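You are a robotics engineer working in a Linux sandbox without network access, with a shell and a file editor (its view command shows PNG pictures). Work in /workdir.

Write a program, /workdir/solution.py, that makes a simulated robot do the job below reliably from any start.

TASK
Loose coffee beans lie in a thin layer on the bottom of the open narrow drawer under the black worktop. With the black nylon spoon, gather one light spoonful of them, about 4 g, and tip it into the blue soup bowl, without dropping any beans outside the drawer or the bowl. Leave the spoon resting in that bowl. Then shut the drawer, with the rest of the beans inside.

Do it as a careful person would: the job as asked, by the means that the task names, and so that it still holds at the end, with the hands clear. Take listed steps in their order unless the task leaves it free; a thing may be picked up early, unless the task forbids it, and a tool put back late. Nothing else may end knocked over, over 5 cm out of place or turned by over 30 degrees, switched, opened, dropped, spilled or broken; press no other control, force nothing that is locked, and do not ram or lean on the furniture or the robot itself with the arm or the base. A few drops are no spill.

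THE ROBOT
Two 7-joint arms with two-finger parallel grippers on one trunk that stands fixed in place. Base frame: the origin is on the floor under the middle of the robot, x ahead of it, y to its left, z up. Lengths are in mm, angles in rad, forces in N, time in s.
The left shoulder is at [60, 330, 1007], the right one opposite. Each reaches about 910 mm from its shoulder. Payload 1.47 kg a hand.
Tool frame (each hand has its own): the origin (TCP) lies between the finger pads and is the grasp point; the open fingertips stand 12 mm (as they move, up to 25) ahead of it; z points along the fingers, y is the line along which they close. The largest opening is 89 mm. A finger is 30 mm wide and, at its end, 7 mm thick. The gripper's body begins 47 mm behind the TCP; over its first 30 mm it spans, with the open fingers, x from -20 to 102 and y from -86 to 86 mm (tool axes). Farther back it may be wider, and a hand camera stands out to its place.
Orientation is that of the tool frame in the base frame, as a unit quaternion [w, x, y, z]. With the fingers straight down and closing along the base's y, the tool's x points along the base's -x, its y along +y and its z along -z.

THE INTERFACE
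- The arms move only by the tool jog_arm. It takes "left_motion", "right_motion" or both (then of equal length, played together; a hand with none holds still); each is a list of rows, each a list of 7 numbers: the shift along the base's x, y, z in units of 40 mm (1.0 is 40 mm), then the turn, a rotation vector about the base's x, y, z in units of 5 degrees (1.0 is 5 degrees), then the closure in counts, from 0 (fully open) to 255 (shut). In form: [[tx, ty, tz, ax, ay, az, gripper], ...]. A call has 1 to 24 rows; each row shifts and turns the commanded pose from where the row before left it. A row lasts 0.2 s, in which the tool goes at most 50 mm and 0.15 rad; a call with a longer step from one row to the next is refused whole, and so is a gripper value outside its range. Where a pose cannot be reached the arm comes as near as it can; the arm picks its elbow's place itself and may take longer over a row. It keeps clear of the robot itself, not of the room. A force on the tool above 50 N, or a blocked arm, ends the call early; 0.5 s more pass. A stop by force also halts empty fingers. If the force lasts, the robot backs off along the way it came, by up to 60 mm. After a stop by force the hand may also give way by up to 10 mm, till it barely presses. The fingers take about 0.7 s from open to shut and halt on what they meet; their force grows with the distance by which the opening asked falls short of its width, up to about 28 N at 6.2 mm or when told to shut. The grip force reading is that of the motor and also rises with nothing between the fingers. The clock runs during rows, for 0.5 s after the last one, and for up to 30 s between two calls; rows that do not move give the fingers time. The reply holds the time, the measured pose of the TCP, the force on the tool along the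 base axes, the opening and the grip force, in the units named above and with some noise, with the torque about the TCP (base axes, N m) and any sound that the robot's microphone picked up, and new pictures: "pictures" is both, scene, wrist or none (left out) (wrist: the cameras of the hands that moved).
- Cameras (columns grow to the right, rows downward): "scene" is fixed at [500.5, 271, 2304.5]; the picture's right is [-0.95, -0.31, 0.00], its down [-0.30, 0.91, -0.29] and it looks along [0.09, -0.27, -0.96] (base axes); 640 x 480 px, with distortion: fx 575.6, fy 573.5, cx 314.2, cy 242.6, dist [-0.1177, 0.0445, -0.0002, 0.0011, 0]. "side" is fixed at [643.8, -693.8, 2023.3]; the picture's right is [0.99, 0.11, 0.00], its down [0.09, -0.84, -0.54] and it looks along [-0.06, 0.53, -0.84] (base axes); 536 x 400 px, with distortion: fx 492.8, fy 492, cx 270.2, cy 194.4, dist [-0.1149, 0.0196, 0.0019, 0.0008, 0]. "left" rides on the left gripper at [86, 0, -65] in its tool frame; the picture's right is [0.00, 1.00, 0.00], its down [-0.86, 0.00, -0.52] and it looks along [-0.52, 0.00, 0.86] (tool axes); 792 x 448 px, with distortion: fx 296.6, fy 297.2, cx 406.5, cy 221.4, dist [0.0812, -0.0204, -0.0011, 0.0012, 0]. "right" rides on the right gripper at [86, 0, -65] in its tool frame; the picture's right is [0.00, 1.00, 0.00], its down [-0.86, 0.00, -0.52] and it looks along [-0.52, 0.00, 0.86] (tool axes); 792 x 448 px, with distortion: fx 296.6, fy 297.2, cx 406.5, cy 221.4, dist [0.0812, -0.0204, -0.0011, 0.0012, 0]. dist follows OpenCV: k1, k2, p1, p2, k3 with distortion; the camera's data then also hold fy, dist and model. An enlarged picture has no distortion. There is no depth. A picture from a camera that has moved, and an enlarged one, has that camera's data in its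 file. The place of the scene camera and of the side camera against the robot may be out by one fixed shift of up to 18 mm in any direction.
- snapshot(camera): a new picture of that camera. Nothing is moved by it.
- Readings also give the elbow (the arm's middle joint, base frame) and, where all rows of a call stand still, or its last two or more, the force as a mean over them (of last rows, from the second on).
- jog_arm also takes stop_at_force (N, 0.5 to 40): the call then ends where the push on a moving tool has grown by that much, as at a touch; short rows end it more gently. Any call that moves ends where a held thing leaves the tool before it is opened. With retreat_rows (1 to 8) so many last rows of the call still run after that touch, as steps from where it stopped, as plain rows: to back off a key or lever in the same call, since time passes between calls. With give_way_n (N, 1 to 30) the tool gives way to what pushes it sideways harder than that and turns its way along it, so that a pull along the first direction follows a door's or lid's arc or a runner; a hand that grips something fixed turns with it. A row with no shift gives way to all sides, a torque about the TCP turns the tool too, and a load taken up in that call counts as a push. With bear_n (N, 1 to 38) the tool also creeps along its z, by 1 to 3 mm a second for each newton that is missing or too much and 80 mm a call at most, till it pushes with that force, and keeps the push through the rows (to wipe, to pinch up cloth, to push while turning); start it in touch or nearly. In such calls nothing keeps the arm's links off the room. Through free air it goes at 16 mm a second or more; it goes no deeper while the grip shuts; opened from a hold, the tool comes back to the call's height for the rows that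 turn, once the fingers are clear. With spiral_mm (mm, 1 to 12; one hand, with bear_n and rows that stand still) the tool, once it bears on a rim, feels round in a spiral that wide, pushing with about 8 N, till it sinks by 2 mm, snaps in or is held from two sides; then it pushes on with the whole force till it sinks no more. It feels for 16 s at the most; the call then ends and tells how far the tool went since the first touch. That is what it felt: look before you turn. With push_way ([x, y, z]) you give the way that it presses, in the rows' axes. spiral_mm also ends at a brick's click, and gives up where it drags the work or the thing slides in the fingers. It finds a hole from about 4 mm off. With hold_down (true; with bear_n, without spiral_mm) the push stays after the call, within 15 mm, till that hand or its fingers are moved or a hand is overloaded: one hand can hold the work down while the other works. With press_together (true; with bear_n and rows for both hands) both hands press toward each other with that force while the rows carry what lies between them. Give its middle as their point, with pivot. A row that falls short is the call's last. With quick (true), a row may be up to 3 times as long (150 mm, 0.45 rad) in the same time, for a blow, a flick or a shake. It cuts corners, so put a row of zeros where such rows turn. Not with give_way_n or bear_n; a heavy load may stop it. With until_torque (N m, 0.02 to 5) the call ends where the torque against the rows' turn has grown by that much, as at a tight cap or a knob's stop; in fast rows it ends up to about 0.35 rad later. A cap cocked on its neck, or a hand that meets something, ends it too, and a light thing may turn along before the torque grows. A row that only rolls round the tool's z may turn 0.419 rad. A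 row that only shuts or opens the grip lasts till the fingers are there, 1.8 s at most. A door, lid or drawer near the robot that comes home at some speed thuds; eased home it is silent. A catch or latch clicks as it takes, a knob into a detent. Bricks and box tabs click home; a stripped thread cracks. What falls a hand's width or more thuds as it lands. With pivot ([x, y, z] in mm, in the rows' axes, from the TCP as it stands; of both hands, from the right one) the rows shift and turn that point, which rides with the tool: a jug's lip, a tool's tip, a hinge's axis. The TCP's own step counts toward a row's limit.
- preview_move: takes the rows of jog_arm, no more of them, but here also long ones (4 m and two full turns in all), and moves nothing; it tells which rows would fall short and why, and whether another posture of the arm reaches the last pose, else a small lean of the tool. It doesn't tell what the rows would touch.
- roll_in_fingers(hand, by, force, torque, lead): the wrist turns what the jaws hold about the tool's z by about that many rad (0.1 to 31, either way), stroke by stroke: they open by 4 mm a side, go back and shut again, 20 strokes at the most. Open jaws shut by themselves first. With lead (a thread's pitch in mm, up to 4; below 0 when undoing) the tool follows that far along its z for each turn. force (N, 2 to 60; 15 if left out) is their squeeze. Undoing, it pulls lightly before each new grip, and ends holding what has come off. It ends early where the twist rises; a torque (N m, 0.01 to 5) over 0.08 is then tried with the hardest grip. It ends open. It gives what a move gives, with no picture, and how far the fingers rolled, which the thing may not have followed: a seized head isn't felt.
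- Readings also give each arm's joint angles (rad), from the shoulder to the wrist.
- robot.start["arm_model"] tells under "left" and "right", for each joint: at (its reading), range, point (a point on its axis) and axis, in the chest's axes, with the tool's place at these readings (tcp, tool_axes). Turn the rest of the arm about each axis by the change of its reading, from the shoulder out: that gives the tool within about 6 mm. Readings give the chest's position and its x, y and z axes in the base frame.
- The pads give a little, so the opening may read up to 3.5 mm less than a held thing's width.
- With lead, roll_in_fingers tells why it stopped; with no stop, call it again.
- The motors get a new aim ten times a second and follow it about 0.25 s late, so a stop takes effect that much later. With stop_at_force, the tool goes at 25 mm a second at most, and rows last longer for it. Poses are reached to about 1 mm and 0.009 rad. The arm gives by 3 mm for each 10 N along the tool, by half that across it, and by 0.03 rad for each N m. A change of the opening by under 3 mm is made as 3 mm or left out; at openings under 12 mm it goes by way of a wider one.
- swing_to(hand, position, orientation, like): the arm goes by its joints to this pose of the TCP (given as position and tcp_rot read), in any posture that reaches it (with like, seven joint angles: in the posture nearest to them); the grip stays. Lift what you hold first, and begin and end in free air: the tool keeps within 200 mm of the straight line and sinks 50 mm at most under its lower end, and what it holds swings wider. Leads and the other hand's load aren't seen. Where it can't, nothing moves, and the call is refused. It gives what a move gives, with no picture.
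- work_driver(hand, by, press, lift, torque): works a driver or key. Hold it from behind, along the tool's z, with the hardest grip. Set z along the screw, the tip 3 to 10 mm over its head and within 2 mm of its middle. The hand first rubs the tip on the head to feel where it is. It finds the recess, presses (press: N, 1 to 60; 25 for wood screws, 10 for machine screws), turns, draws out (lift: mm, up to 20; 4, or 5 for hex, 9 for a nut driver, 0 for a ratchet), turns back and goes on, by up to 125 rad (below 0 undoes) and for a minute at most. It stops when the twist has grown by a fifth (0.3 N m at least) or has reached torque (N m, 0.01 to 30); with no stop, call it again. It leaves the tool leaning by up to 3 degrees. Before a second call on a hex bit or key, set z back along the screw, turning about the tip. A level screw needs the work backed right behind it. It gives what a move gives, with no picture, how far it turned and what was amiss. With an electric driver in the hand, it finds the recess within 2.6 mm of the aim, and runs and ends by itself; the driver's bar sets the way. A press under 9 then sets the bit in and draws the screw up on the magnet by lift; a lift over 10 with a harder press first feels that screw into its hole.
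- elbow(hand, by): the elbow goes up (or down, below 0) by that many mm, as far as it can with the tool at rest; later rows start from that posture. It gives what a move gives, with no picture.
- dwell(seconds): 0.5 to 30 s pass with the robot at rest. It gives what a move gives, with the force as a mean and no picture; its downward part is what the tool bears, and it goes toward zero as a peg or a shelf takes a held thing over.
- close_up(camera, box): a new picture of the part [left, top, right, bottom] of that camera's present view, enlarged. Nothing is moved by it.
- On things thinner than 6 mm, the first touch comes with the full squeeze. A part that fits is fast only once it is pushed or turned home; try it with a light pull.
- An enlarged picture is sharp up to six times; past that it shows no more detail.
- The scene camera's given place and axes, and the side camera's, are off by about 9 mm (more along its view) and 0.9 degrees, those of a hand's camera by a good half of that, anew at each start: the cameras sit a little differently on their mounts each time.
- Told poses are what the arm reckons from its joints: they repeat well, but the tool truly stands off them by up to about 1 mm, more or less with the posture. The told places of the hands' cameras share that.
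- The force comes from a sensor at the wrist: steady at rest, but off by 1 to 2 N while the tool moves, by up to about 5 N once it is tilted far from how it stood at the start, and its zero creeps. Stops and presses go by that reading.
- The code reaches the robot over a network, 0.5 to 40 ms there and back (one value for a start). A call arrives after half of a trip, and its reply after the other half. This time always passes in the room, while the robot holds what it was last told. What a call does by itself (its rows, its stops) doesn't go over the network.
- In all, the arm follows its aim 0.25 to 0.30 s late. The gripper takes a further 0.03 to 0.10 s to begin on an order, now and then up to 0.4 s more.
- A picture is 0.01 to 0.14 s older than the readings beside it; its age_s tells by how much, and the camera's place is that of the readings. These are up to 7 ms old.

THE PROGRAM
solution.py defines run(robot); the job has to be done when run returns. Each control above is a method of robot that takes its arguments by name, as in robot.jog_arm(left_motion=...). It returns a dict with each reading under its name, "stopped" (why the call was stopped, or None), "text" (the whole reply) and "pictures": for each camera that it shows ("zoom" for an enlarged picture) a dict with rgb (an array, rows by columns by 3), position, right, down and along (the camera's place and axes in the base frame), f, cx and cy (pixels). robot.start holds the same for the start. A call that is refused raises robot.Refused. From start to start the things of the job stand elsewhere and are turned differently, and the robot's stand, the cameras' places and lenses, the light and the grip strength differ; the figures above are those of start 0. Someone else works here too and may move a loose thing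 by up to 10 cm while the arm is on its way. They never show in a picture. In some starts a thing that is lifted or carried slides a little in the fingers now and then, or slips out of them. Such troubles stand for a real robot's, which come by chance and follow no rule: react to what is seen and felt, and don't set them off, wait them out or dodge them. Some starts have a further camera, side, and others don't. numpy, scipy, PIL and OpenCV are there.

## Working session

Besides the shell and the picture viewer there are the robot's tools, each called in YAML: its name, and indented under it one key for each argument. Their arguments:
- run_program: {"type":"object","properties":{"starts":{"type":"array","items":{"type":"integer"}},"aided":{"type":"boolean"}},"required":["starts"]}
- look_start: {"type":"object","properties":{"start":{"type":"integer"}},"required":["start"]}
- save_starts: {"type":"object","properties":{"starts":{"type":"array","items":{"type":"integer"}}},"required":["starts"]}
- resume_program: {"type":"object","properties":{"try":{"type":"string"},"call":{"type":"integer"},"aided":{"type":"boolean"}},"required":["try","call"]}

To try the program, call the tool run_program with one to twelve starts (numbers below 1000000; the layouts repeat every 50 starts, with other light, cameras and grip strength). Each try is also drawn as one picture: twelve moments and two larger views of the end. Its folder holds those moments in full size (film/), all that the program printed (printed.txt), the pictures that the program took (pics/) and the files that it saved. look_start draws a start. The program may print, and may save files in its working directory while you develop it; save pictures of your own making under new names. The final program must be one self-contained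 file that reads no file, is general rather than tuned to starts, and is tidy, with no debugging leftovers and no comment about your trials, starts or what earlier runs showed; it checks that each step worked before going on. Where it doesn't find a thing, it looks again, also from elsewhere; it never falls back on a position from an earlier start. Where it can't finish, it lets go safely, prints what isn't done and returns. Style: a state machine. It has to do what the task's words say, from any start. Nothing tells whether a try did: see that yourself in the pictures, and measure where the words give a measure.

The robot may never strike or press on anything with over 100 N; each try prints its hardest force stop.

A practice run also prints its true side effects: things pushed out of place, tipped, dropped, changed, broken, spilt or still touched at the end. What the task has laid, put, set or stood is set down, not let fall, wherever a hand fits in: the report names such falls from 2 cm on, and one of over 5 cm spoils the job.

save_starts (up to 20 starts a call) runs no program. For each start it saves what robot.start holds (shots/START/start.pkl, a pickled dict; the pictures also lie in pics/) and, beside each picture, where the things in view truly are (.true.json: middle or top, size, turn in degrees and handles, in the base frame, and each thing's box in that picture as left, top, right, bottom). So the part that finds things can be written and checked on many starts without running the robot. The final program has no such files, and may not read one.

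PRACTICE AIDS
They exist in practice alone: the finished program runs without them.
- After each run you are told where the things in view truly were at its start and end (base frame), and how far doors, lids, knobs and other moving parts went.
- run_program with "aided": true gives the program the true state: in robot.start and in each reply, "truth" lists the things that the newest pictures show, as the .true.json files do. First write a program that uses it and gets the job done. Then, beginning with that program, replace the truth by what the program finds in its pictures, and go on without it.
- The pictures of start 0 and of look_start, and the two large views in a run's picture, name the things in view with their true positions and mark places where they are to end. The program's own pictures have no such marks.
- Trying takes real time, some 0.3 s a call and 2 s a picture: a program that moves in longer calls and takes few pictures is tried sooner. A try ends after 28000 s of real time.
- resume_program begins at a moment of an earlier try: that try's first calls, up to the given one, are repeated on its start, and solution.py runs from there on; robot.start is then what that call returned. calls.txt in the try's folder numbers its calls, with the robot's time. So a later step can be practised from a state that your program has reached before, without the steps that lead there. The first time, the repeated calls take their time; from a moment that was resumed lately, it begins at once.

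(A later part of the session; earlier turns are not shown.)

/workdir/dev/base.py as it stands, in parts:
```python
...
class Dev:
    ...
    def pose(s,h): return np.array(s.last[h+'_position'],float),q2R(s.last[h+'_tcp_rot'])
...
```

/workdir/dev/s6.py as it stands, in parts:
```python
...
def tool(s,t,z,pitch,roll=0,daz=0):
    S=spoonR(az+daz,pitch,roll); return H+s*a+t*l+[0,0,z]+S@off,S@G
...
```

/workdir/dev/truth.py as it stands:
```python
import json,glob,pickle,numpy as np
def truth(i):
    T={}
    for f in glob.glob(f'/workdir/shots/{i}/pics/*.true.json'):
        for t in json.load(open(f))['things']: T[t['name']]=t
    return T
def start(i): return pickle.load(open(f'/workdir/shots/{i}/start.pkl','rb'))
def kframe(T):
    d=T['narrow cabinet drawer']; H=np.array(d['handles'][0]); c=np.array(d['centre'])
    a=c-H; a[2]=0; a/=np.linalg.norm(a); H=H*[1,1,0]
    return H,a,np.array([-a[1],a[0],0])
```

View /tmp/m.png

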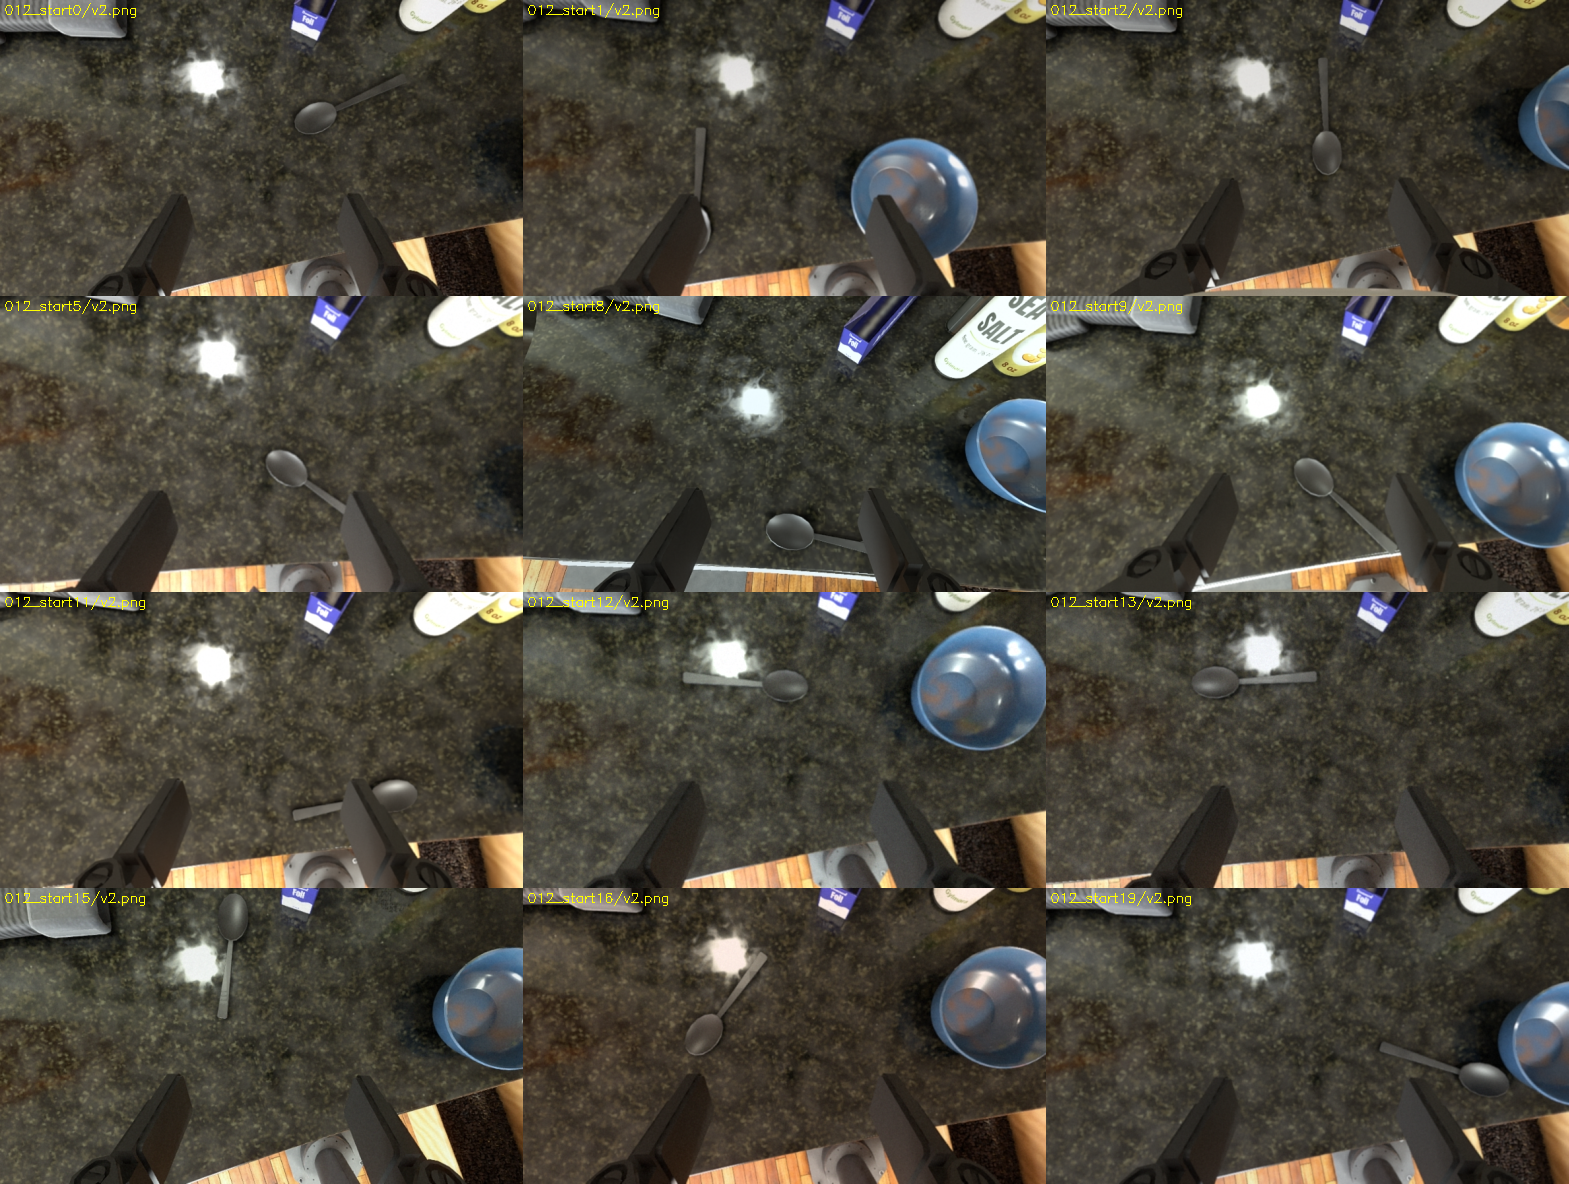

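View /tmp/sc.png

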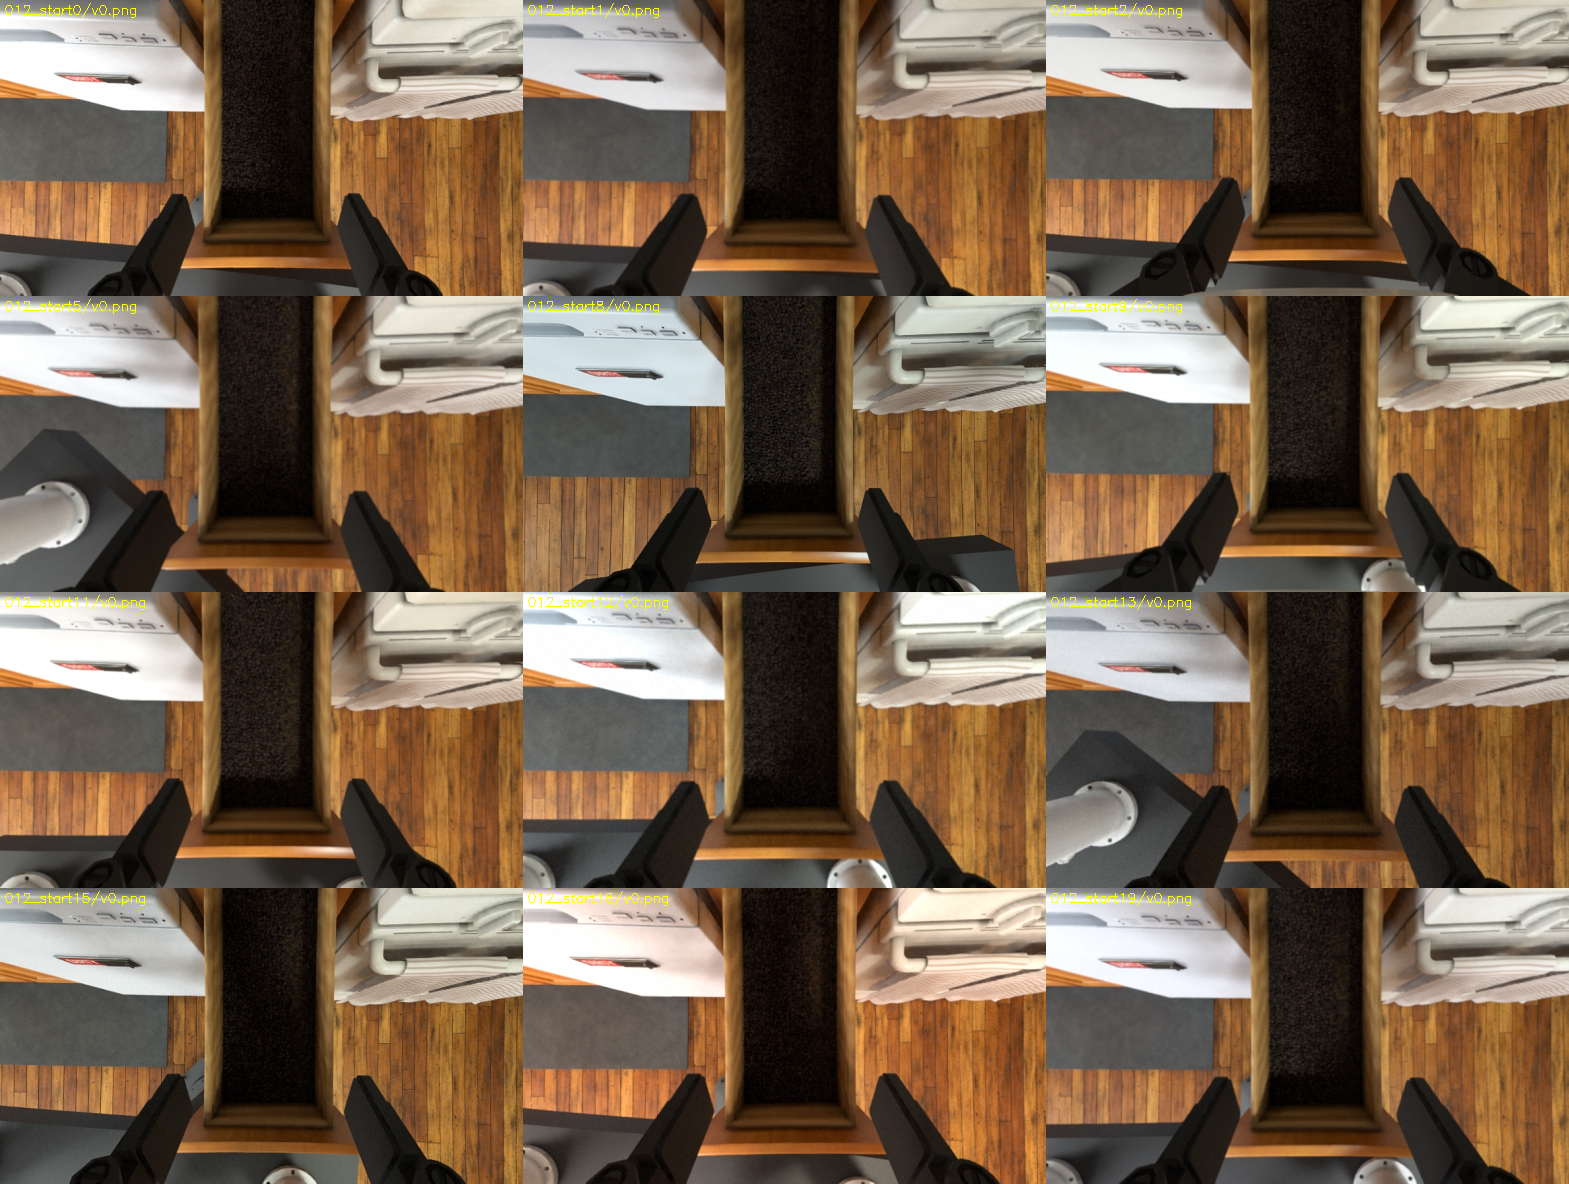

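```bash
cd /workdir; mkdir -p src; cat > src/a_geometry.py <<'E'
"""Spoon about 4 g of coffee beans from the open drawer into the blue bowl, leave the
spoon in the bowl and shut the drawer.

The left hand does the work and its camera does the measuring. Lengths are in mm and
angles in degrees, except for joint angles.
"""
import itertools

import cv2
import numpy as np
from scipy.optimize import least_squares
from scipy.spatial.transform import Rotation

# The kitchen's frame has its origin on the floor under the worktop's front edge, on
# the drawer's middle line; x points into the cabinet and y to the left.
WORKTOP_Z = 915.0
DRAWER_HALF_WIDTH = 98.0
DRAWER_WALL_Z = 827.0
DRAWER_FLOOR_Z = 735.0
BEANS_Z = 745.0
PANEL_DEPTH = 30.0          # from the drawer's inner front to the face of its panel
PANEL_TOP_Z = 873.0
PANEL_SHUT_X = 26.0

BOWL_RADIUS = 79.5
BOWL_RIM_Z = WORKTOP_Z + 56.0
BOWL_BOTTOM_Z = WORKTOP_Z + 6.0

# The spoon's frame has its origin at the dish's tip, level with the rim; x points from
# the handle towards the tip.
SPOON_LENGTH = 200.0
SPOON_HEIGHT = 8.0
DISH_LENGTH = 75.0
DISH_WIDTH = 50.0

CAMERA_PLACE = np.array([86.0, 0.0, -65.0])
CAMERA_AXES = np.array([[0, 1, 0], [-0.8558, 0, -0.5173], [-0.5173, 0, 0.8558]])
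X, Y, Z = np.eye(3)


def unit(v):
    v = np.asarray(v, float)
    return v / np.linalg.norm(v, axis=-1, keepdims=True)


def turn(axis, degrees):
    return Rotation.from_rotvec(np.radians(degrees) * np.asarray(axis, float)).as_matrix()


def heading(v):
    return float(np.degrees(np.arctan2(v[1], v[0])))


def wrap(degrees):
    return (degrees + 180.0) % 360.0 - 180.0


def grid(xs, ys, zs):
    """All points with these coordinates, as an array [x, y, z, 3] without unit axes."""
    return np.stack(np.meshgrid(xs, ys, zs, indexing="ij"), -1).astype(float).squeeze()


class Pose:
    """A rigid frame; pose @ other chains frames and pose(points) carries points out of it."""

    def __init__(self, p=(0, 0, 0), r=np.eye(3)):
        self.p = np.array(p, float)
        self.r = np.array(r, float)

    @classmethod
    def at(cls, p, yaw, pitch=0.0, roll=0.0):
        return cls(p, turn(Z, yaw) @ turn(Y, pitch) @ turn(X, roll))

    @property
    def yaw(self):
        return heading(self.r[:, 0])

    def __matmul__(self, other):
        return Pose(self(other.p), self.r @ other.r)

    def __call__(self, points):
        return np.asarray(points, float) @ self.r.T + self.p

    def inverse(self):
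        return Pose(-self.p @ self.r, self.r.T)

    def shifted(self, by):
        return Pose(self.p + by, self.r)

    def step_to(self, other):
        """The shift and the rotation vector (rad) that lead to the other pose."""
        return other.p - self.p, Rotation.from_matrix(other.r @ self.r.T).as_rotvec()

    def towards(self, other, share):
        shift, spin = self.step_to(other)
        return Pose(self.p + share * shift, Rotation.from_rotvec(share * spin).as_matrix() @ self.r)


E
cat > src/b_view.py <<'E'
class View:
    """A picture with its camera. With a tool pose and opening, the fingers are masked."""

    def __init__(self, picture, tool=None, opening=0.0):
        self.rgb = np.asarray(picture["rgb"], np.float32)
        axes = np.array([picture["right"], picture["down"], picture["along"]], float)
        self.camera = Pose(picture["position"], Rotation.from_matrix(axes.T).as_matrix())
        self.focal = np.array([picture["f"], picture.get("fy", picture["f"])])
        self.middle = np.array([picture["cx"], picture["cy"]])
        self.dist = np.array(picture.get("dist", np.zeros(5)), float)
        self.tool = tool
        self.free = np.ones(self.rgb.shape[:2], np.float32)
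        if tool is not None:
            for side in (-1, 1):
                tip = grid([-19, 19], side * (opening / 2 + np.array([-4, 12])), [28 - opening / 7])
                root = grid([-22, 22], side * (opening / 2 + np.array([-12, 48])), [-52])
                corners = self.pixels(tool(np.vstack([tip, root]).reshape(-1, 3)))
                cv2.fillConvexPoly(self.free, cv2.convexHull(corners.astype(np.int32)), 0)

    def pixels(self, points):
        local = self.camera.inverse()(points)
        flat = np.clip(local[..., :2] / np.maximum(local[..., 2:], 1.0), -1.6, 1.6)
        x, y = flat[..., 0], flat[..., 1]
        k1, k2, p1, p2, k3 = self.dist
        r2 = x * x + y * y
        radial = 1 + r2 * (k1 + r2 * (k2 + r2 * k3))
        bent = np.stack([x * radial + 2 * p1 * x * y + p2 * (r2 + 2 * x * x),
                         y * radial + 2 * p2 * x * y + p1 * (r2 + 2 * y * y)], -1)
        return bent * self.focal + self.middle

    def sample(self, image, points):
        """The image's values at a 2-D array of points, and which of these are in view."""
        where = self.pixels(points).astype(np.float32)
        values = cv2.remap(image, where, None, cv2.INTER_LINEAR, borderMode=cv2.BORDER_REPLICATE)
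        return values, cv2.remap(self.free, where, None, cv2.INTER_LINEAR) > 0.99

    def brightness(self):
        return np.log(self.rgb.mean(2) + 12.0)


def best_match(features, template, yaws):
    """Slides the template, turned by each yaw, over the features [x, y, channel].

    Returns the best score for each place and the yaw that gives it."""
    best = np.full(features.shape[:2], -np.inf, np.float32)
    best_yaw = np.zeros_like(best)
    for yaw in yaws:
        kernel = template(yaw).astype(np.float32)
        pad = kernel.shape[0] // 2
        padded = cv2.copyMakeBorder(features, pad, pad, pad, pad, cv2.BORDER_CONSTANT)
        score = cv2.matchTemplate(padded, kernel, cv2.TM_CCORR)
        best_yaw[score > best] = yaw
        best = np.maximum(best, score)
    return best, best_yaw


def peak(score):
    return np.unravel_index(np.argmax(score), score.shape)


def find_edges(view, image, points, normals, reach, least):
    """Where the image rises most steeply along each normal, as offsets; NaN for no edge."""
    offsets = np.linspace(-reach, reach, 81)
    values, seen = view.sample(image, points[:, None] + offsets[:, None] * np.reshape(normals, (-1, 1, 3)))
    values = cv2.GaussianBlur(values, (0, 1), 40 * 1.2 / reach)
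    slope = np.gradient(values, offsets, axis=1)
    found = offsets[slope.argmax(1)]
    return np.where(seen.all(1) & (slope.max(1) > least) & (np.abs(found) < reach), found, np.nan)


def robust_line(xs, ys):
    """Value at 0, slope and the number of points within 2 mm, of the line through most points."""
    xs, ys = xs[np.isfinite(ys)], ys[np.isfinite(ys)]
    if len(xs) < 6:
        return 0.0, 0.0, 0
    i, j = np.triu_indices(len(xs), 2)
    slopes = (ys[j] - ys[i]) / (xs[j] - xs[i])
    misses = np.abs(ys - ys[i, None] - slopes[:, None] * (xs - xs[i, None]))
    near = misses[np.minimum(misses, 2.0).sum(1).argmin()] < 2.0
    slope, value = np.polyfit(xs[near], ys[near], 1)
    return value, slope, int(near.sum())


E
cat > src/c_drawer.py <<'E'
def spot_drawer(view):
    """A rough frame at the drawer's inner front: a dark strip with wood on three sides."""
    cell = 8.0
    points = grid(np.arange(-150, 1000, cell), np.arange(-700, 700, cell), [DRAWER_WALL_Z - 15])
    rgb, seen = view.sample(cv2.GaussianBlur(view.rgb, (0, 0), 1.2), points)
    red, green, blue = np.moveaxis(rgb + 4, 2, 0)
    dark = np.clip((60 - green) / 25, 0, 1)
    wood = np.clip((red / blue - 1.35) / 0.4, 0, 1) * (1 - dark)
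    features = (np.dstack([dark, wood]) * seen[..., None]).astype(np.float32)
    cells = grid(np.arange(-45, 46) * cell, np.arange(-45, 46) * cell, [0])

    def template(yaw):
        along, across = np.moveaxis(cells @ turn(Z, yaw), 2, 0)[:2]
        across = np.abs(across)
        inside = (along > 25) & (along < 330) & (across < 72)
        walls = (along > 0) & (along < 310) & (across > 92) & (across < 120)
        front = (along > -36) & (along < -4) & (across < 110)
        rim = 0.4 * walls / walls.sum() + 0.2 * front / front.sum()
        return np.dstack([0.4 * inside / inside.sum() - 0.5 * rim, rim - 0.4 * inside / inside.sum()])

    score, yaws = best_match(features, template, np.arange(-90, 91, 3))
    at = peak(score)
    return Pose.at(points[at] * [1, 1, 0], yaws[at]), float(score[at])


def measure_drawer(view, rough):
    """The kitchen's frame and the x of the drawer's inner front in it, or None."""
    light = view.brightness()
    frame, front = rough, 0.0
    for reach in (40.0, 14.0):
        xs = np.arange(30.0, 320.0, 8.0)
        sides = []
        for side in (1, -1):
            line = frame(grid(xs, [side * DRAWER_HALF_WIDTH], [BEANS_Z]))
            sides.append(robust_line(xs, side * find_edges(view, light, line, side * frame.r[:, 1], reach, 0.04)))
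        ys = np.arange(-80.0, 81.0, 5.0)
        line = frame(grid([0], ys, [BEANS_Z]))
        front = robust_line(ys, -find_edges(view, light, line, -frame.r[:, 0], reach, 0.03))
        (left, left_slope, left_count), (right, right_slope, right_count) = sides
        if min(left_count, right_count, front[2]) < 10 or abs(left - right) > 30:
            return None
        frame = frame @ Pose.at([front[0], (left + right) / 2, 0], np.degrees((left_slope + right_slope) / 2))
    return frame,left-right,left_count,right_count,front[2]


E
cat > dev/off.py <<'E'
import glob,pickle,time,sys,json
exec(''.join(open(f).read() for f in sorted(glob.glob('/workdir/src/[a-y]_*.py'))))
exec(open('/workdir/dev/truth.py').read())
np.set_printoptions(precision=2, suppress=True, linewidth=160)
def qpose(st,h='left'):
    q=st[h+'_tcp_rot']; return Pose(st[h+'_position'],Rotation.from_quat([q[1],q[2],q[3],q[0]]).as_matrix())
def load(f):
    d=pickle.load(open(f,'rb'))
    if 'sc' in f.split('/')[-1]: return View(d)
    return View(d,qpose(d['state']),d['state']['left_opening'])
def kitchen_true(i):
    H,a,l=kframe(truth(i)); return Pose.at(H+415*a-3*l,heading(a))
S12=[0,1,2,5,8,9,11,12,13,15,16,19]
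E
cat > dev/t2.py <<'E'
exec(open('dev/off.py').read())
for i in range(20):
    K=kitchen_true(i); st=start(i); out=[]
    for cam,p in st['pictures'].items():
        if cam=='left': continue
        v=View(p,qpose(st,cam),89) if cam in('left','right') else View(p)
        t=time.time(); f,s=spot_drawer(v); e=K.inverse()@f
        out.append('%s %.2f (%.0f %.0f %.0f)'%(cam,s,e.p[0]+364,e.p[1],e.yaw))
    if i in S12:
        for n in('sc','v0','v1'):
            v=load(f'runs/012_start{i}/{n}.pkl'); f,s=spot_drawer(v); e=K.inverse()@f
            out.append('%s %.2f (%.0f %.0f %.0f)'%(n,s,e.p[0]+364,e.p[1],e.yaw))
            if n=='v0':
                m=measure_drawer(v,f)
                if m: e=K.inverse()@m[0]; out.append('FINE (%.1f %.1f %.1f) %.1f %s'%(e.p[0]+364,e.p[1],e.yaw,m[1],m[2:]))
    print(i,' | '.join(out))
print(time.time()-t)
E
python3 dev/t2.py
```

```text
0 scene 0.96 (-20 15 3) | right 0.86 (-13 -2 -0) | side 0.94 (-5 -3 -3) | sc 0.88 (-18 30 -3) | v0 0.85 (-21 -1 -0) | FINE (1.2 5.5 0.2) -5.2 (31, 37, 30) | v1 0.47 (59 -2 6)
1 scene 0.81 (-16 23 -4) | right 0.89 (-9 6 -1) | side 0.85 (-27 -33 8) | sc 0.69 (96 8 -1) | v0 0.88 (-24 15 -4) | FINE (0.5 7.3 -0.3) -1.6 (35, 37, 25) | v1 0.47 (265 -220 11)
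2 scene 0.94 (-7 2 3) | right 0.89 (-1 -15 0) | side 0.93 (3 17 0) | sc 0.91 (-5 26 -3) | v0 0.85 (-8 -6 3) | FINE (12.3 3.0 0.3) -5.7 (31, 37, 27) | v1 0.49 (56 -12 3)
3 scene 0.95 (-24 7 4) | right 0.74 (16 13 -2) | side 0.85 (-33 -17 10)
4 scene 0.94 (-6 -13 7) | right 0.92 (-6 -13 1) | side 0.89 (-6 -13 7)
5 scene 0.86 (-16 -18 1) | right 0.91 (-5 16 -2) | side 0.84 (-11 10 1) | sc 0.70 (92 -21 1) | v0 0.86 (-33 10 -2) | FINE (-2.4 10.9 -0.1) -0.2 (34, 37, 28) | v1 0.57 (7 -6 1)
6 scene 0.86 (6 19 -2) | right 0.84 (4 -5 1) | side 0.94 (-4 -4 -5)
7 scene 0.90 (-40 16 3) | right 0.78 (8 -8 0) | side 0.95 (8 8 0)
8 scene 0.66 (-2 3 0) | right 0.84 (-2 3 -3) | side 0.94 (-32 -16 6) | sc 0.69 (-5 -37 6) | v0 0.82 (-19 10 0) | FINE (5.9 9.4 -0.1) -4.0 (26, 37, 32) | v1 0.47 (277 -191 6)
9 scene 0.91 (-2 -7 3) | right 0.74 (-10 0 0) | side 0.94 (10 -38 0) | sc 0.87 (20 12 -3) | v0 0.87 (-10 0 0) | FINE (14.8 5.0 0.0) -5.5 (36, 37, 31) | v1 0.43 (270 -219 6)
10 scene 0.71 (-11 7 1) | right 0.86 (-1 -16 4) | side 0.76 (-26 -10 4)
11 scene 0.77 (-11 -12 -2) | right 0.93 (-3 -4 -2) | side 0.84 (-3 -12 -2) | sc 0.71 (85 -15 -2) | v0 0.87 (-19 4 -2) | FINE (8.0 8.3 -0.3) -4.0 (32, 37, 27) | v1 0.43 (61 10 -2)
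12 scene 0.94 (-34 22 -1) | right 0.73 (14 5 -1) | side 0.95 (-2 13 -1) | sc 0.91 (-34 22 -1) | v0 0.88 (-18 5 -1) | FINE (6.3 6.2 -0.0) 0.1 (35, 35, 23) | v1 0.53 (46 4 -1)
13 scene 0.92 (-6 -10 -0) | right 0.90 (3 13 -0) | side 0.83 (-1 -4 -3) | sc 0.86 (-1 -4 -0) | v0 0.85 (-30 -1 -0) | FINE (4.4 1.7 0.2) -2.4 (32, 35, 22) | v1 0.57 (22 -13 3)
14 scene 0.95 (-22 -4 4) | right 0.74 (9 -2 1) | side 0.94 (-22 -4 1)
15 scene 0.73 (-15 20 -2) | right 0.84 (-0 10 1) | side 0.91 (4 50 -5) | sc 0.79 (-15 28 -5) | v0 0.84 (-18 -4 1) | FINE (8.0 3.9 -0.3) -2.8 (35, 37, 25) | v1 0.53 (48 6 1)
16 scene 0.96 (-10 -6 2) | right 0.72 (9 16 -1) | side 0.80 (-1 1 -1) | sc 0.77 (9 16 -1) | v0 0.86 (-17 3 -1) | FINE (6.9 4.5 0.4) -1.9 (34, 37, 26) | v1 0.52 (38 -11 2)
17 scene 0.92 (-27 -7 1) | right 0.88 (-11 -6 1) | side 0.88 (-3 2 1)
18 scene 0.90 (-22 1 -2) | right 0.89 (-11 14 1) | side 0.95 (-11 2 -2)
19 scene 0.90 (-12 -1 -1) | right 0.92 (-4 -1 -1) | side 0.88 (12 -18 -1) | sc 0.72 (52 -2 -1) | v0 0.85 (-28 -1 -1) | FINE (3.2 1.1 0.0) -1.4 (31, 37, 23) | v1 0.53 (282 -180 -1)
0.8392293453216553
```

```bash
cd /workdir; cat > src/d_calib.py <<'E'
def worktop_matches(first, second, kitchen):
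    """Pairs of rays, in each camera's own axes, that meet the same speckles of the worktop."""
    cell, half, reach = 1.25, 20, 13
    points = kitchen(grid(np.arange(10, 480, cell), np.arange(-140, 800, cell), [WORKTOP_Z]))
    images, usable = [], True
    for view in (first, second):
        light = view.brightness()
        image, seen = view.sample(light, points)
        images.append(image - cv2.GaussianBlur(image, (0, 0), 5))
        usable &= seen & (image < np.median(image[seen]) + 0.7 if seen.any() else False)
    usable = cv2.blur(usable.astype(np.float32), (2 * half + 1,) * 2) > 0.98
    wide = half + reach
    pairs = []
    for i, j in itertools.product(*(range(wide, size - wide, 24) for size in usable.shape)):
        if not usable[i, j]:
            continue
        score = cv2.matchTemplate(images[1][i - wide:i + wide + 1, j - wide:j + wide + 1],
                                  images[0][i - half:i + half + 1, j - half:j + half + 1], cv2.TM_CCOEFF_NORMED)
        a, b = peak(score)
        if score[a, b] > 0.55 and 0 < a < 2 * reach and 0 < b < 2 * reach:
            shift = [a - reach + summit(score[a - 1:a + 2, b]), b - reach + summit(score[a, b - 1:b + 2]), 0]
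            pairs.append([first.camera.inverse()(points[i, j]),
                          second.camera.inverse()(points[i, j] + cell * kitchen.r @ shift)])
    return np.reshape(pairs, (-1, 2, 3))


def summit(three):
    low, middle, high = three
    return 0.5 * (high - low) / max(2 * middle - low - high, 1e-9)


def calibrate(views, kitchen):
    """How the hand's camera truly sits on its mount, so that these views of the worktop agree."""
    matches = [(a, b, worktop_matches(a, b, kitchen)) for a, b in itertools.combinations(views, 2)]

    def mount(values):
        return Pose(values[:3], turn(values[3:], 1.0))

    def on_worktop(camera, rays):
        rays = rays @ camera.r.T
        return camera.p[:2] + rays[:, :2] * (WORKTOP_Z - camera.p[2]) / rays[:, 2:]

    def misfit(values):
        gaps = [on_worktop(a.camera @ mount(values), rays[:, 0]) - on_worktop(b.camera @ mount(values), rays[:, 1])
                for a, b, rays in matches]
        return np.concatenate([0.3 * np.vstack(gaps).ravel(), values[:3] / 8, values[3:] / 0.8])

    r=least_squares(misfit, np.zeros(6), loss="soft_l1", f_scale=0.3)
    print([len(m[2]) for m in matches],r.x,np.median(np.abs(misfit(r.x*0)))/.3,np.median(np.abs(r.fun))/.3)
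    return mount(r.x)


E
cat > src/e_things.py <<'E'
def find_bowl(view, kitchen):
    """The middle of the bowl's rim, or None."""
    cell = 4.0
    points = kitchen(grid(np.arange(-100, 500, cell), np.arange(-260, 600, cell), [BOWL_RIM_Z]))
    red, green, blue = np.moveaxis(cv2.GaussianBlur(view.rgb, (0, 0), 1.0) + 10, 2, 0)
    blueness = np.clip(np.log(blue / red), 0, 0.45) * np.clip((green / red - 1.0) / 0.08, 0, 1)
    blueness = (blueness * np.clip((blue - red) / 20, 0, 1)).astype(np.float32)
    values, seen = view.sample(blueness, points)
    radius = np.linalg.norm(grid(np.arange(-27, 28), np.arange(-27, 28), [0]), axis=2) * cell - BOWL_RADIUS
    inner, outer = (radius > -26) & (radius < -4), (radius > 6) & (radius < 26)
    score, _ = best_match(values * seen, lambda yaw: inner / inner.sum() - 0.7 * outer / outer.sum(), [0])
    if score.max() < 0.08:
        return None
    middle = points[peak(score)]
    angles = np.radians(np.arange(0, 360, 4))
    outward = np.column_stack([np.cos(angles), np.sin(angles), 0 * angles])
    for reach in (16.0, 8.0):
        offsets = -find_edges(view, blueness, middle + BOWL_RADIUS * outward, -outward, reach, 0.02)
        lower_wall_shows = outward @ (view.camera.p - middle) > BOWL_RADIUS + 0.45 * (view.camera.p[2] - BOWL_RIM_Z)
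        found = np.isfinite(offsets) & ~lower_wall_shows
        if found.sum() < 40:
            return None
        fit = least_squares(lambda v: outward[found, :2] @ v[:2] + v[2] - offsets[found], np.zeros(3), loss="cauchy")
        middle = middle + [fit.x[0], fit.x[1], 0]
    #print(score.max(),(np.abs(fit.fun) < 2.0).sum(),fit.x)
    return middle if (np.abs(fit.fun) < 2.0).sum() >= 36 and abs(fit.x[2]) < 6 else None


def spoon_outline(spacing):
    """Points on the outline of the dish and of the handle, each with their normals."""
    angles = np.linspace(-2.9, 2.9, int(185 / spacing))
    a, b = DISH_LENGTH / 2, DISH_WIDTH / 2
    dish = np.column_stack([a * np.cos(angles) - a, b * np.sin(angles), 0 * angles])
    dish_normals = unit(np.column_stack([b * np.cos(angles), a * np.sin(angles), 0 * angles]))
    xs = -np.arange(DISH_LENGTH + 4, SPOON_LENGTH - 1, spacing)
    sides = [np.column_stack([xs, side * handle_width(-xs) / 2, 0 * xs]) for side in (1, -1)]
    end = grid([-SPOON_LENGTH], np.arange(-6, 6.1, spacing / 2), [0])
    handle_normals = np.repeat([Y, -Y, -X], [len(xs), len(xs), len(end)], axis=0)
    return (dish, dish_normals), (np.vstack(sides + [end]), handle_normals)


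def handle_width(from_tip):
    return np.interp(from_tip, [DISH_LENGTH, SPOON_LENGTH], [8.0, 16.5])


def edge_field(light, seen):
    """Edges as two channels that hold twice their angle, each of strength 1 at most."""
    gx, gy = np.gradient(light)
    strength = gx * gx + gy * gy
    scale = seen / (strength + max(np.median(strength[seen]), 1e-6))
    return np.dstack([(gx * gx - gy * gy) * scale, 2 * gx * gy * scale]).astype(np.float32)


def doubled(normals):
    return np.stack([normals[..., 0] ** 2 - normals[..., 1] ** 2, 2 * normals[..., 0] * normals[..., 1]], -1)


def spot_spoon(view, kitchen, height):
    """The likeliest poses of a spoon that lies flat with its top at this height."""
    cell = 2.0
    points = grid(np.arange(-60, 580, cell), np.arange(-200, 820, cell), [height])
    light, seen = view.sample(cv2.GaussianBlur(view.brightness(), (0, 0), 0.8), kitchen(points))
    if not seen.any():
        return []
    edges = edge_field(light, seen)
    outline = spoon_outline(cell)

    def template(yaw):
        kernel = np.zeros((109, 109, 2))
        for part, normals in outline:
            cells = np.rint(Pose.at([0, 0, 0], yaw)(part + X * SPOON_LENGTH / 2) / cell).astype(int) + 54
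            np.add.at(kernel, (cells[:, 0], cells[:, 1]), doubled(normals @ turn(Z, yaw).T) / (2 * len(part)))
        return kernel

    score, yaws = best_match(edges, template, np.arange(0, 360, 3))
    poses = []
    for _ in range(4):
        i, j = peak(score)
        poses.append(kitchen @ Pose.at(points[i, j], yaws[i, j]) @ Pose(X * SPOON_LENGTH / 2))
        score[max(i - 10, 0):i + 11, max(j - 10, 0):j + 11] = -1
    return poses


def fit_spoon(view, rough):
    """Refines a lying spoon's pose. Also gives how well the worse of its two parts shows (0 to 1)."""
    cell = 0.75
    corner = np.array([-SPOON_LENGTH - 30, -55.0, 0])
    points = grid(np.arange(corner[0], 30, cell), np.arange(corner[1], 55, cell), [0])
    light, seen = view.sample(view.brightness(), rough(points))
    if seen.mean() < 0.3:
        return rough, 0.0
    edges = edge_field(cv2.GaussianBlur(light, (0, 0), 1.2), seen)
    outline = spoon_outline(2.0)
    best = np.zeros(3)
    for step in (1.5, 0.4):
        trials = best + step * grid(range(-5, 6), range(-5, 6), np.arange(-5, 6) * 0.5).reshape(-1, 3)
        spins = Rotation.from_euler("z", trials[:, 2:], degrees=True).as_matrix().transpose(0, 2, 1)
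        scores = []
        for part, normals in outline:
            moved = (part + X * SPOON_LENGTH / 2) @ spins - X * SPOON_LENGTH / 2 + (trials * [1, 1, 0])[:, None]
            where = ((moved - corner)[..., 1::-1] / cell).astype(np.float32)
            scores.append((cv2.remap(edges, where, None, cv2.INTER_LINEAR) * doubled(normals @ spins)).sum(2).mean(1))
        choice = np.sum(scores, 0).argmax()
        best = trials[choice]
    middle = Pose.at([best[0] - SPOON_LENGTH / 2, best[1], 0], best[2])
    return rough @ middle @ Pose(X * SPOON_LENGTH / 2), float(np.min(scores, 0)[choice])


E
cat > dev/t3.py <<'E'
exec(open('dev/off.py').read())
for i in S12:
    K=kitchen_true(i); T=truth(i)
    V=[load(f'runs/012_start{i}/v{n}.pkl') for n in range(4)]
    t=time.time(); print('---',i,end=' '); M=calibrate(V[1:],K); t1=time.time()-t
    for v in V: v.camera=v.camera@M
    f,s=spot_drawer(V[0]); m=measure_drawer(V[0],f); e=K.inverse()@m[0]; print('  drawer (%.1f %.1f %.1f) %.1f %s'%(e.p[0]+364,e.p[1],e.yaw,m[1],m[2:]),end=' bowl ')
    for v in V[1:]:
        b=find_bowl(v,K); print(None if b is None else (b-T['soup bowl']['centre'])[:2].round(1),end=' ')
    print()
    sp=T['nylon spoon']; S=Pose.at(sp['centre'],sp['yaw']+90)@Pose([100,0,4])
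    for v in V[1:]:
        t=time.time(); fits=sorted([fit_spoon(v,p) for p in spot_spoon(v,K,922)],key=lambda f:-f[1]); out=''
        for p,s in fits[:2]:
            e=S.inverse()@p@Pose([-100,0,0]); out+=' %.2f (%.1f %.1f %.1f)'%(s,e.p[0]+100,e.p[1],e.yaw)
        print('  ',out,end=' |')
    print()
print(t1,time.time()-t)
E
python3 dev/t3.py
```

```text
--- 0 [62, 39, 82] [ 2.49 -3.61 -9.38  0.28  0.14  0.26] 3.483239355352339 0.142409711725918
  drawer (3.9 2.7 -0.1) -1.4 (30, 37, 30) bowl [1.5 0.7] None None 
    0.40 (-160.7 -160.1 87.7) 0.32 (-290.1 -172.7 76.5) |    0.85 (-0.6 -1.1 0.1) 0.27 (11.4 -1.3 0.3) |    0.80 (-1.0 -0.7 -0.2) 0.38 (-94.0 -238.4 42.9) |
--- 1 [55, 34, 77] [ 3.99  0.24  1.62  0.22 -0.18 -0.41] 1.3633316844789647 0.09394000523671764
  drawer (2.6 3.6 0.1) -2.5 (37, 37, 24) bowl None [0.  1.4] None 
    0.39 (-372.7 475.6 -170.9) 0.37 (-343.9 371.0 26.7) |    0.30 (-259.2 -198.7 76.2) 0.26 (-278.9 -162.3 96.1) |    0.52 (1.4 0.9 0.1) 0.23 (-340.6 246.3 -25.4) |
--- 2 [50, 29, 88] [-0.25  5.23 -8.85 -0.12  0.12  0.18] 1.8278153040610972 0.12227177376589536
  drawer (3.2 2.8 0.1) -1.5 (34, 37, 28) bowl [-0.6  0.6] None None 
    0.37 (-254.2 327.7 6.6) 0.36 (-292.2 334.4 6.0) |    0.90 (0.3 -0.1 -0.0) 0.17 (-14.5 -1.2 -1.1) |    0.80 (0.3 0.2 0.0) 0.23 (-291.7 150.8 153.8) |
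--- 5 [49, 23, 72] [ 6.72  2.04  3.85  0.62 -0.15 -0.31] 3.2741582589045204 0.18735117416090932
  drawer (1.9 4.5 0.2) -2.0 (37, 37, 29) bowl [-1.8  1.1] None None 
    0.43 (49.4 -340.3 157.9) 0.35 (-321.9 -123.4 167.5) |    0.44 (-1.9 2.2 -0.1) 0.21 (20.1 3.6 2.7) |    0.94 (-1.7 1.7 0.3) 0.20 (136.0 -252.3 93.7) |
--- 8 [42, 43, 82] [ 4.52 -1.81 -5.46 -0.16 -0.04 -0.24] 3.7542789379974124 0.08098587441894267
  drawer (4.5 4.3 0.3) -2.0 (30, 37, 31) bowl [-0.4  2.4] None None 
    0.36 (-132.1 -421.7 118.7) 0.36 (-141.1 -398.2 118.5) |    0.49 (1.6 0.1 0.5) 0.22 (-17.8 -395.0 62.4) |    0.49 (-328.3 -391.7 33.5) 0.46 (-287.0 -423.8 71.2) |
--- 9 [60, 0, 89] [ 3.62  6.11 -6.18 -0.45 -0.29 -0.22] 4.682546202415523 0.10589552486737831
  drawer (3.0 3.2 0.2) -2.1 (35, 37, 32) bowl [-0.7 -0.4] None None 
    0.33 (-312.2 -402.2 135.7) 0.31 (56.0 -542.1 133.4) |    0.72 (-0.7 0.1 0.1) 0.31 (533.4 55.0 42.2) |    0.50 (14.3 -517.1 110.3) 0.33 (218.5 -397.9 -80.2) |
--- 11 [62, 34, 80] [ 1.32  1.71 -5.64 -0.13  0.3  -0.15] 2.428077192831268 0.13931527621104323
  drawer (3.2 4.1 -0.1) -2.1 (31, 37, 26) bowl [-0.3  1.5] None None 
    0.41 (-0.7 -0.4 0.2) 0.39 (173.7 338.7 -77.8) |    0.33 (-0.7 0.8 0.2) 0.26 (-363.0 415.2 -9.8) |    0.58 (-0.6 -0.2 0.0) 0.24 (130.0 407.3 48.8) |
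--- 12 [22, 18, 73] [ 1.84  1.95  4.04 -0.27  0.15  0.09] 2.5384473206824154 0.11404776974535481
  drawer (3.6 3.3 -0.0) -2.1 (33, 35, 23) bowl [-0.9 -0.2] [-0.7  1.7] [-1.3  0.4] 
    0.34 (271.1 214.2 -56.8) 0.32 (624.7 -19.8 -85.1) |    0.79 (-0.9 -0.9 0.2) 0.20 (305.7 -58.4 -43.3) |    0.55 (-1.1 -1.0 0.8) 0.30 (167.3 227.0 -109.5) |
--- 13 [52, 22, 85] [ 1.23 -0.95  1.7  -0.34 -0.37  0.06] 1.2341189917582371 0.06966118576397662
  drawer (3.1 3.4 0.2) -2.9 (32, 33, 17) bowl [0.5 1.6] None None 
    0.44 (-343.0 -123.0 119.7) 0.37 (-363.8 -124.1 105.0) |    0.85 (0.0 -0.1 -0.3) 0.30 (-12.5 0.0 0.3) |    0.20 (-219.6 -104.5 55.2) 0.13 (-215.8 -73.3 56.7) |
--- 15 [15, 25, 84] [ 1.1   2.01 -3.06 -0.22 -0.27 -0.31] 1.610148280100283 0.16137466282710733
  drawer (3.2 4.1 0.0) -1.7 (35, 37, 26) bowl [-0.9  0.7] None None 
    0.41 (211.5 -232.7 -145.2) 0.31 (308.3 -334.6 -160.0) |    0.69 (-0.3 -0.3 0.2) 0.26 (-108.3 -385.0 82.7) |    0.49 (0.8 -0.3 0.5) 0.31 (202.4 -123.6 169.5) |
--- 16 [18, 23, 70] [-0.    3.08  1.28 -0.11  0.27 -0.02] 1.954750480788448 0.11540940131101253
  drawer (3.3 2.4 0.4) -2.4 (34, 37, 27) bowl [ 1.1 -0.7] None None 
    0.38 (-372.1 117.3 66.4) 0.33 (-336.2 583.7 53.2) |    0.87 (1.7 -0.4 -0.8) 0.30 (-157.6 371.4 90.4) |    0.87 (1.3 -0.0 -0.9) 0.31 (-327.3 27.3 12.0) |
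--- 19 [36, 41, 86] [-0.44  1.81  0.37  0.22 -0.26 -0.22] 1.1769543990367026 0.0817250855598104
  drawer (3.3 2.9 0.2) -1.8 (30, 37, 24) bowl [0.2 0.5] None None 
    0.58 (0.2 -0.8 -0.5) 0.33 (125.6 -0.3 -179.2) |    0.83 (-1.5 -0.1 0.5) 0.30 (-571.1 72.0 26.5) |    0.29 (-188.5 305.2 -95.9) 0.26 (-182.9 342.0 80.5) |
0.2470555305480957 2.1321659088134766
```

```bash
cd /workdir; sed -i 's/H+415\*a-3\*l/H+415*a/' dev/off.py; sed -i 's/^    print(\[len(m\[2\]).*$//' src/d_calib.py; cat > dev/t4.py <<'E'
exec(open('dev/off.py').read())
ims=[]
for i,n in((0,1),(0,3),(8,2),(13,3),(15,'sc'),(1,'sc')):
    K=kitchen_true(i)
    V=[load(f'runs/012_start{i}/v{n}.pkl') for n in range(4)]
    M=calibrate(V[1:],K)
    for v in V: v.camera=v.camera@M
    v=V[n] if n!='sc' else load(f'runs/012_start{i}/sc.pkl')
    P=grid(np.arange(700,-150,-1.6),np.arange(950,-300,-1.6),[915])
    im,seen=v.sample(v.rgb,K(P)); im=(255*(im/255)**.7*seen[...,None]).astype(np.uint8)[...,::-1].copy()
    for x in range(-100,700,100):
        r=int((700-x)/1.6); cv2.line(im,(0,r),(2000,r),(0,160,160)); cv2.putText(im,str(x),(2,r-2),0,.4,(0,255,255))
    for y in range(-200,1000,100):
        c=int((950-y)/1.6); cv2.line(im,(c,0),(c,2000),(0,160,160)); cv2.putText(im,str(y),(c+2,12),0,.4,(0,255,255))
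    ims.append(im)
cv2.imwrite('/tmp/m.png',np.vstack([np.hstack(ims[k:k+2]) for k in (0,2,4)]))
E
python3 dev/t4.py
```

```text
(no output)
```

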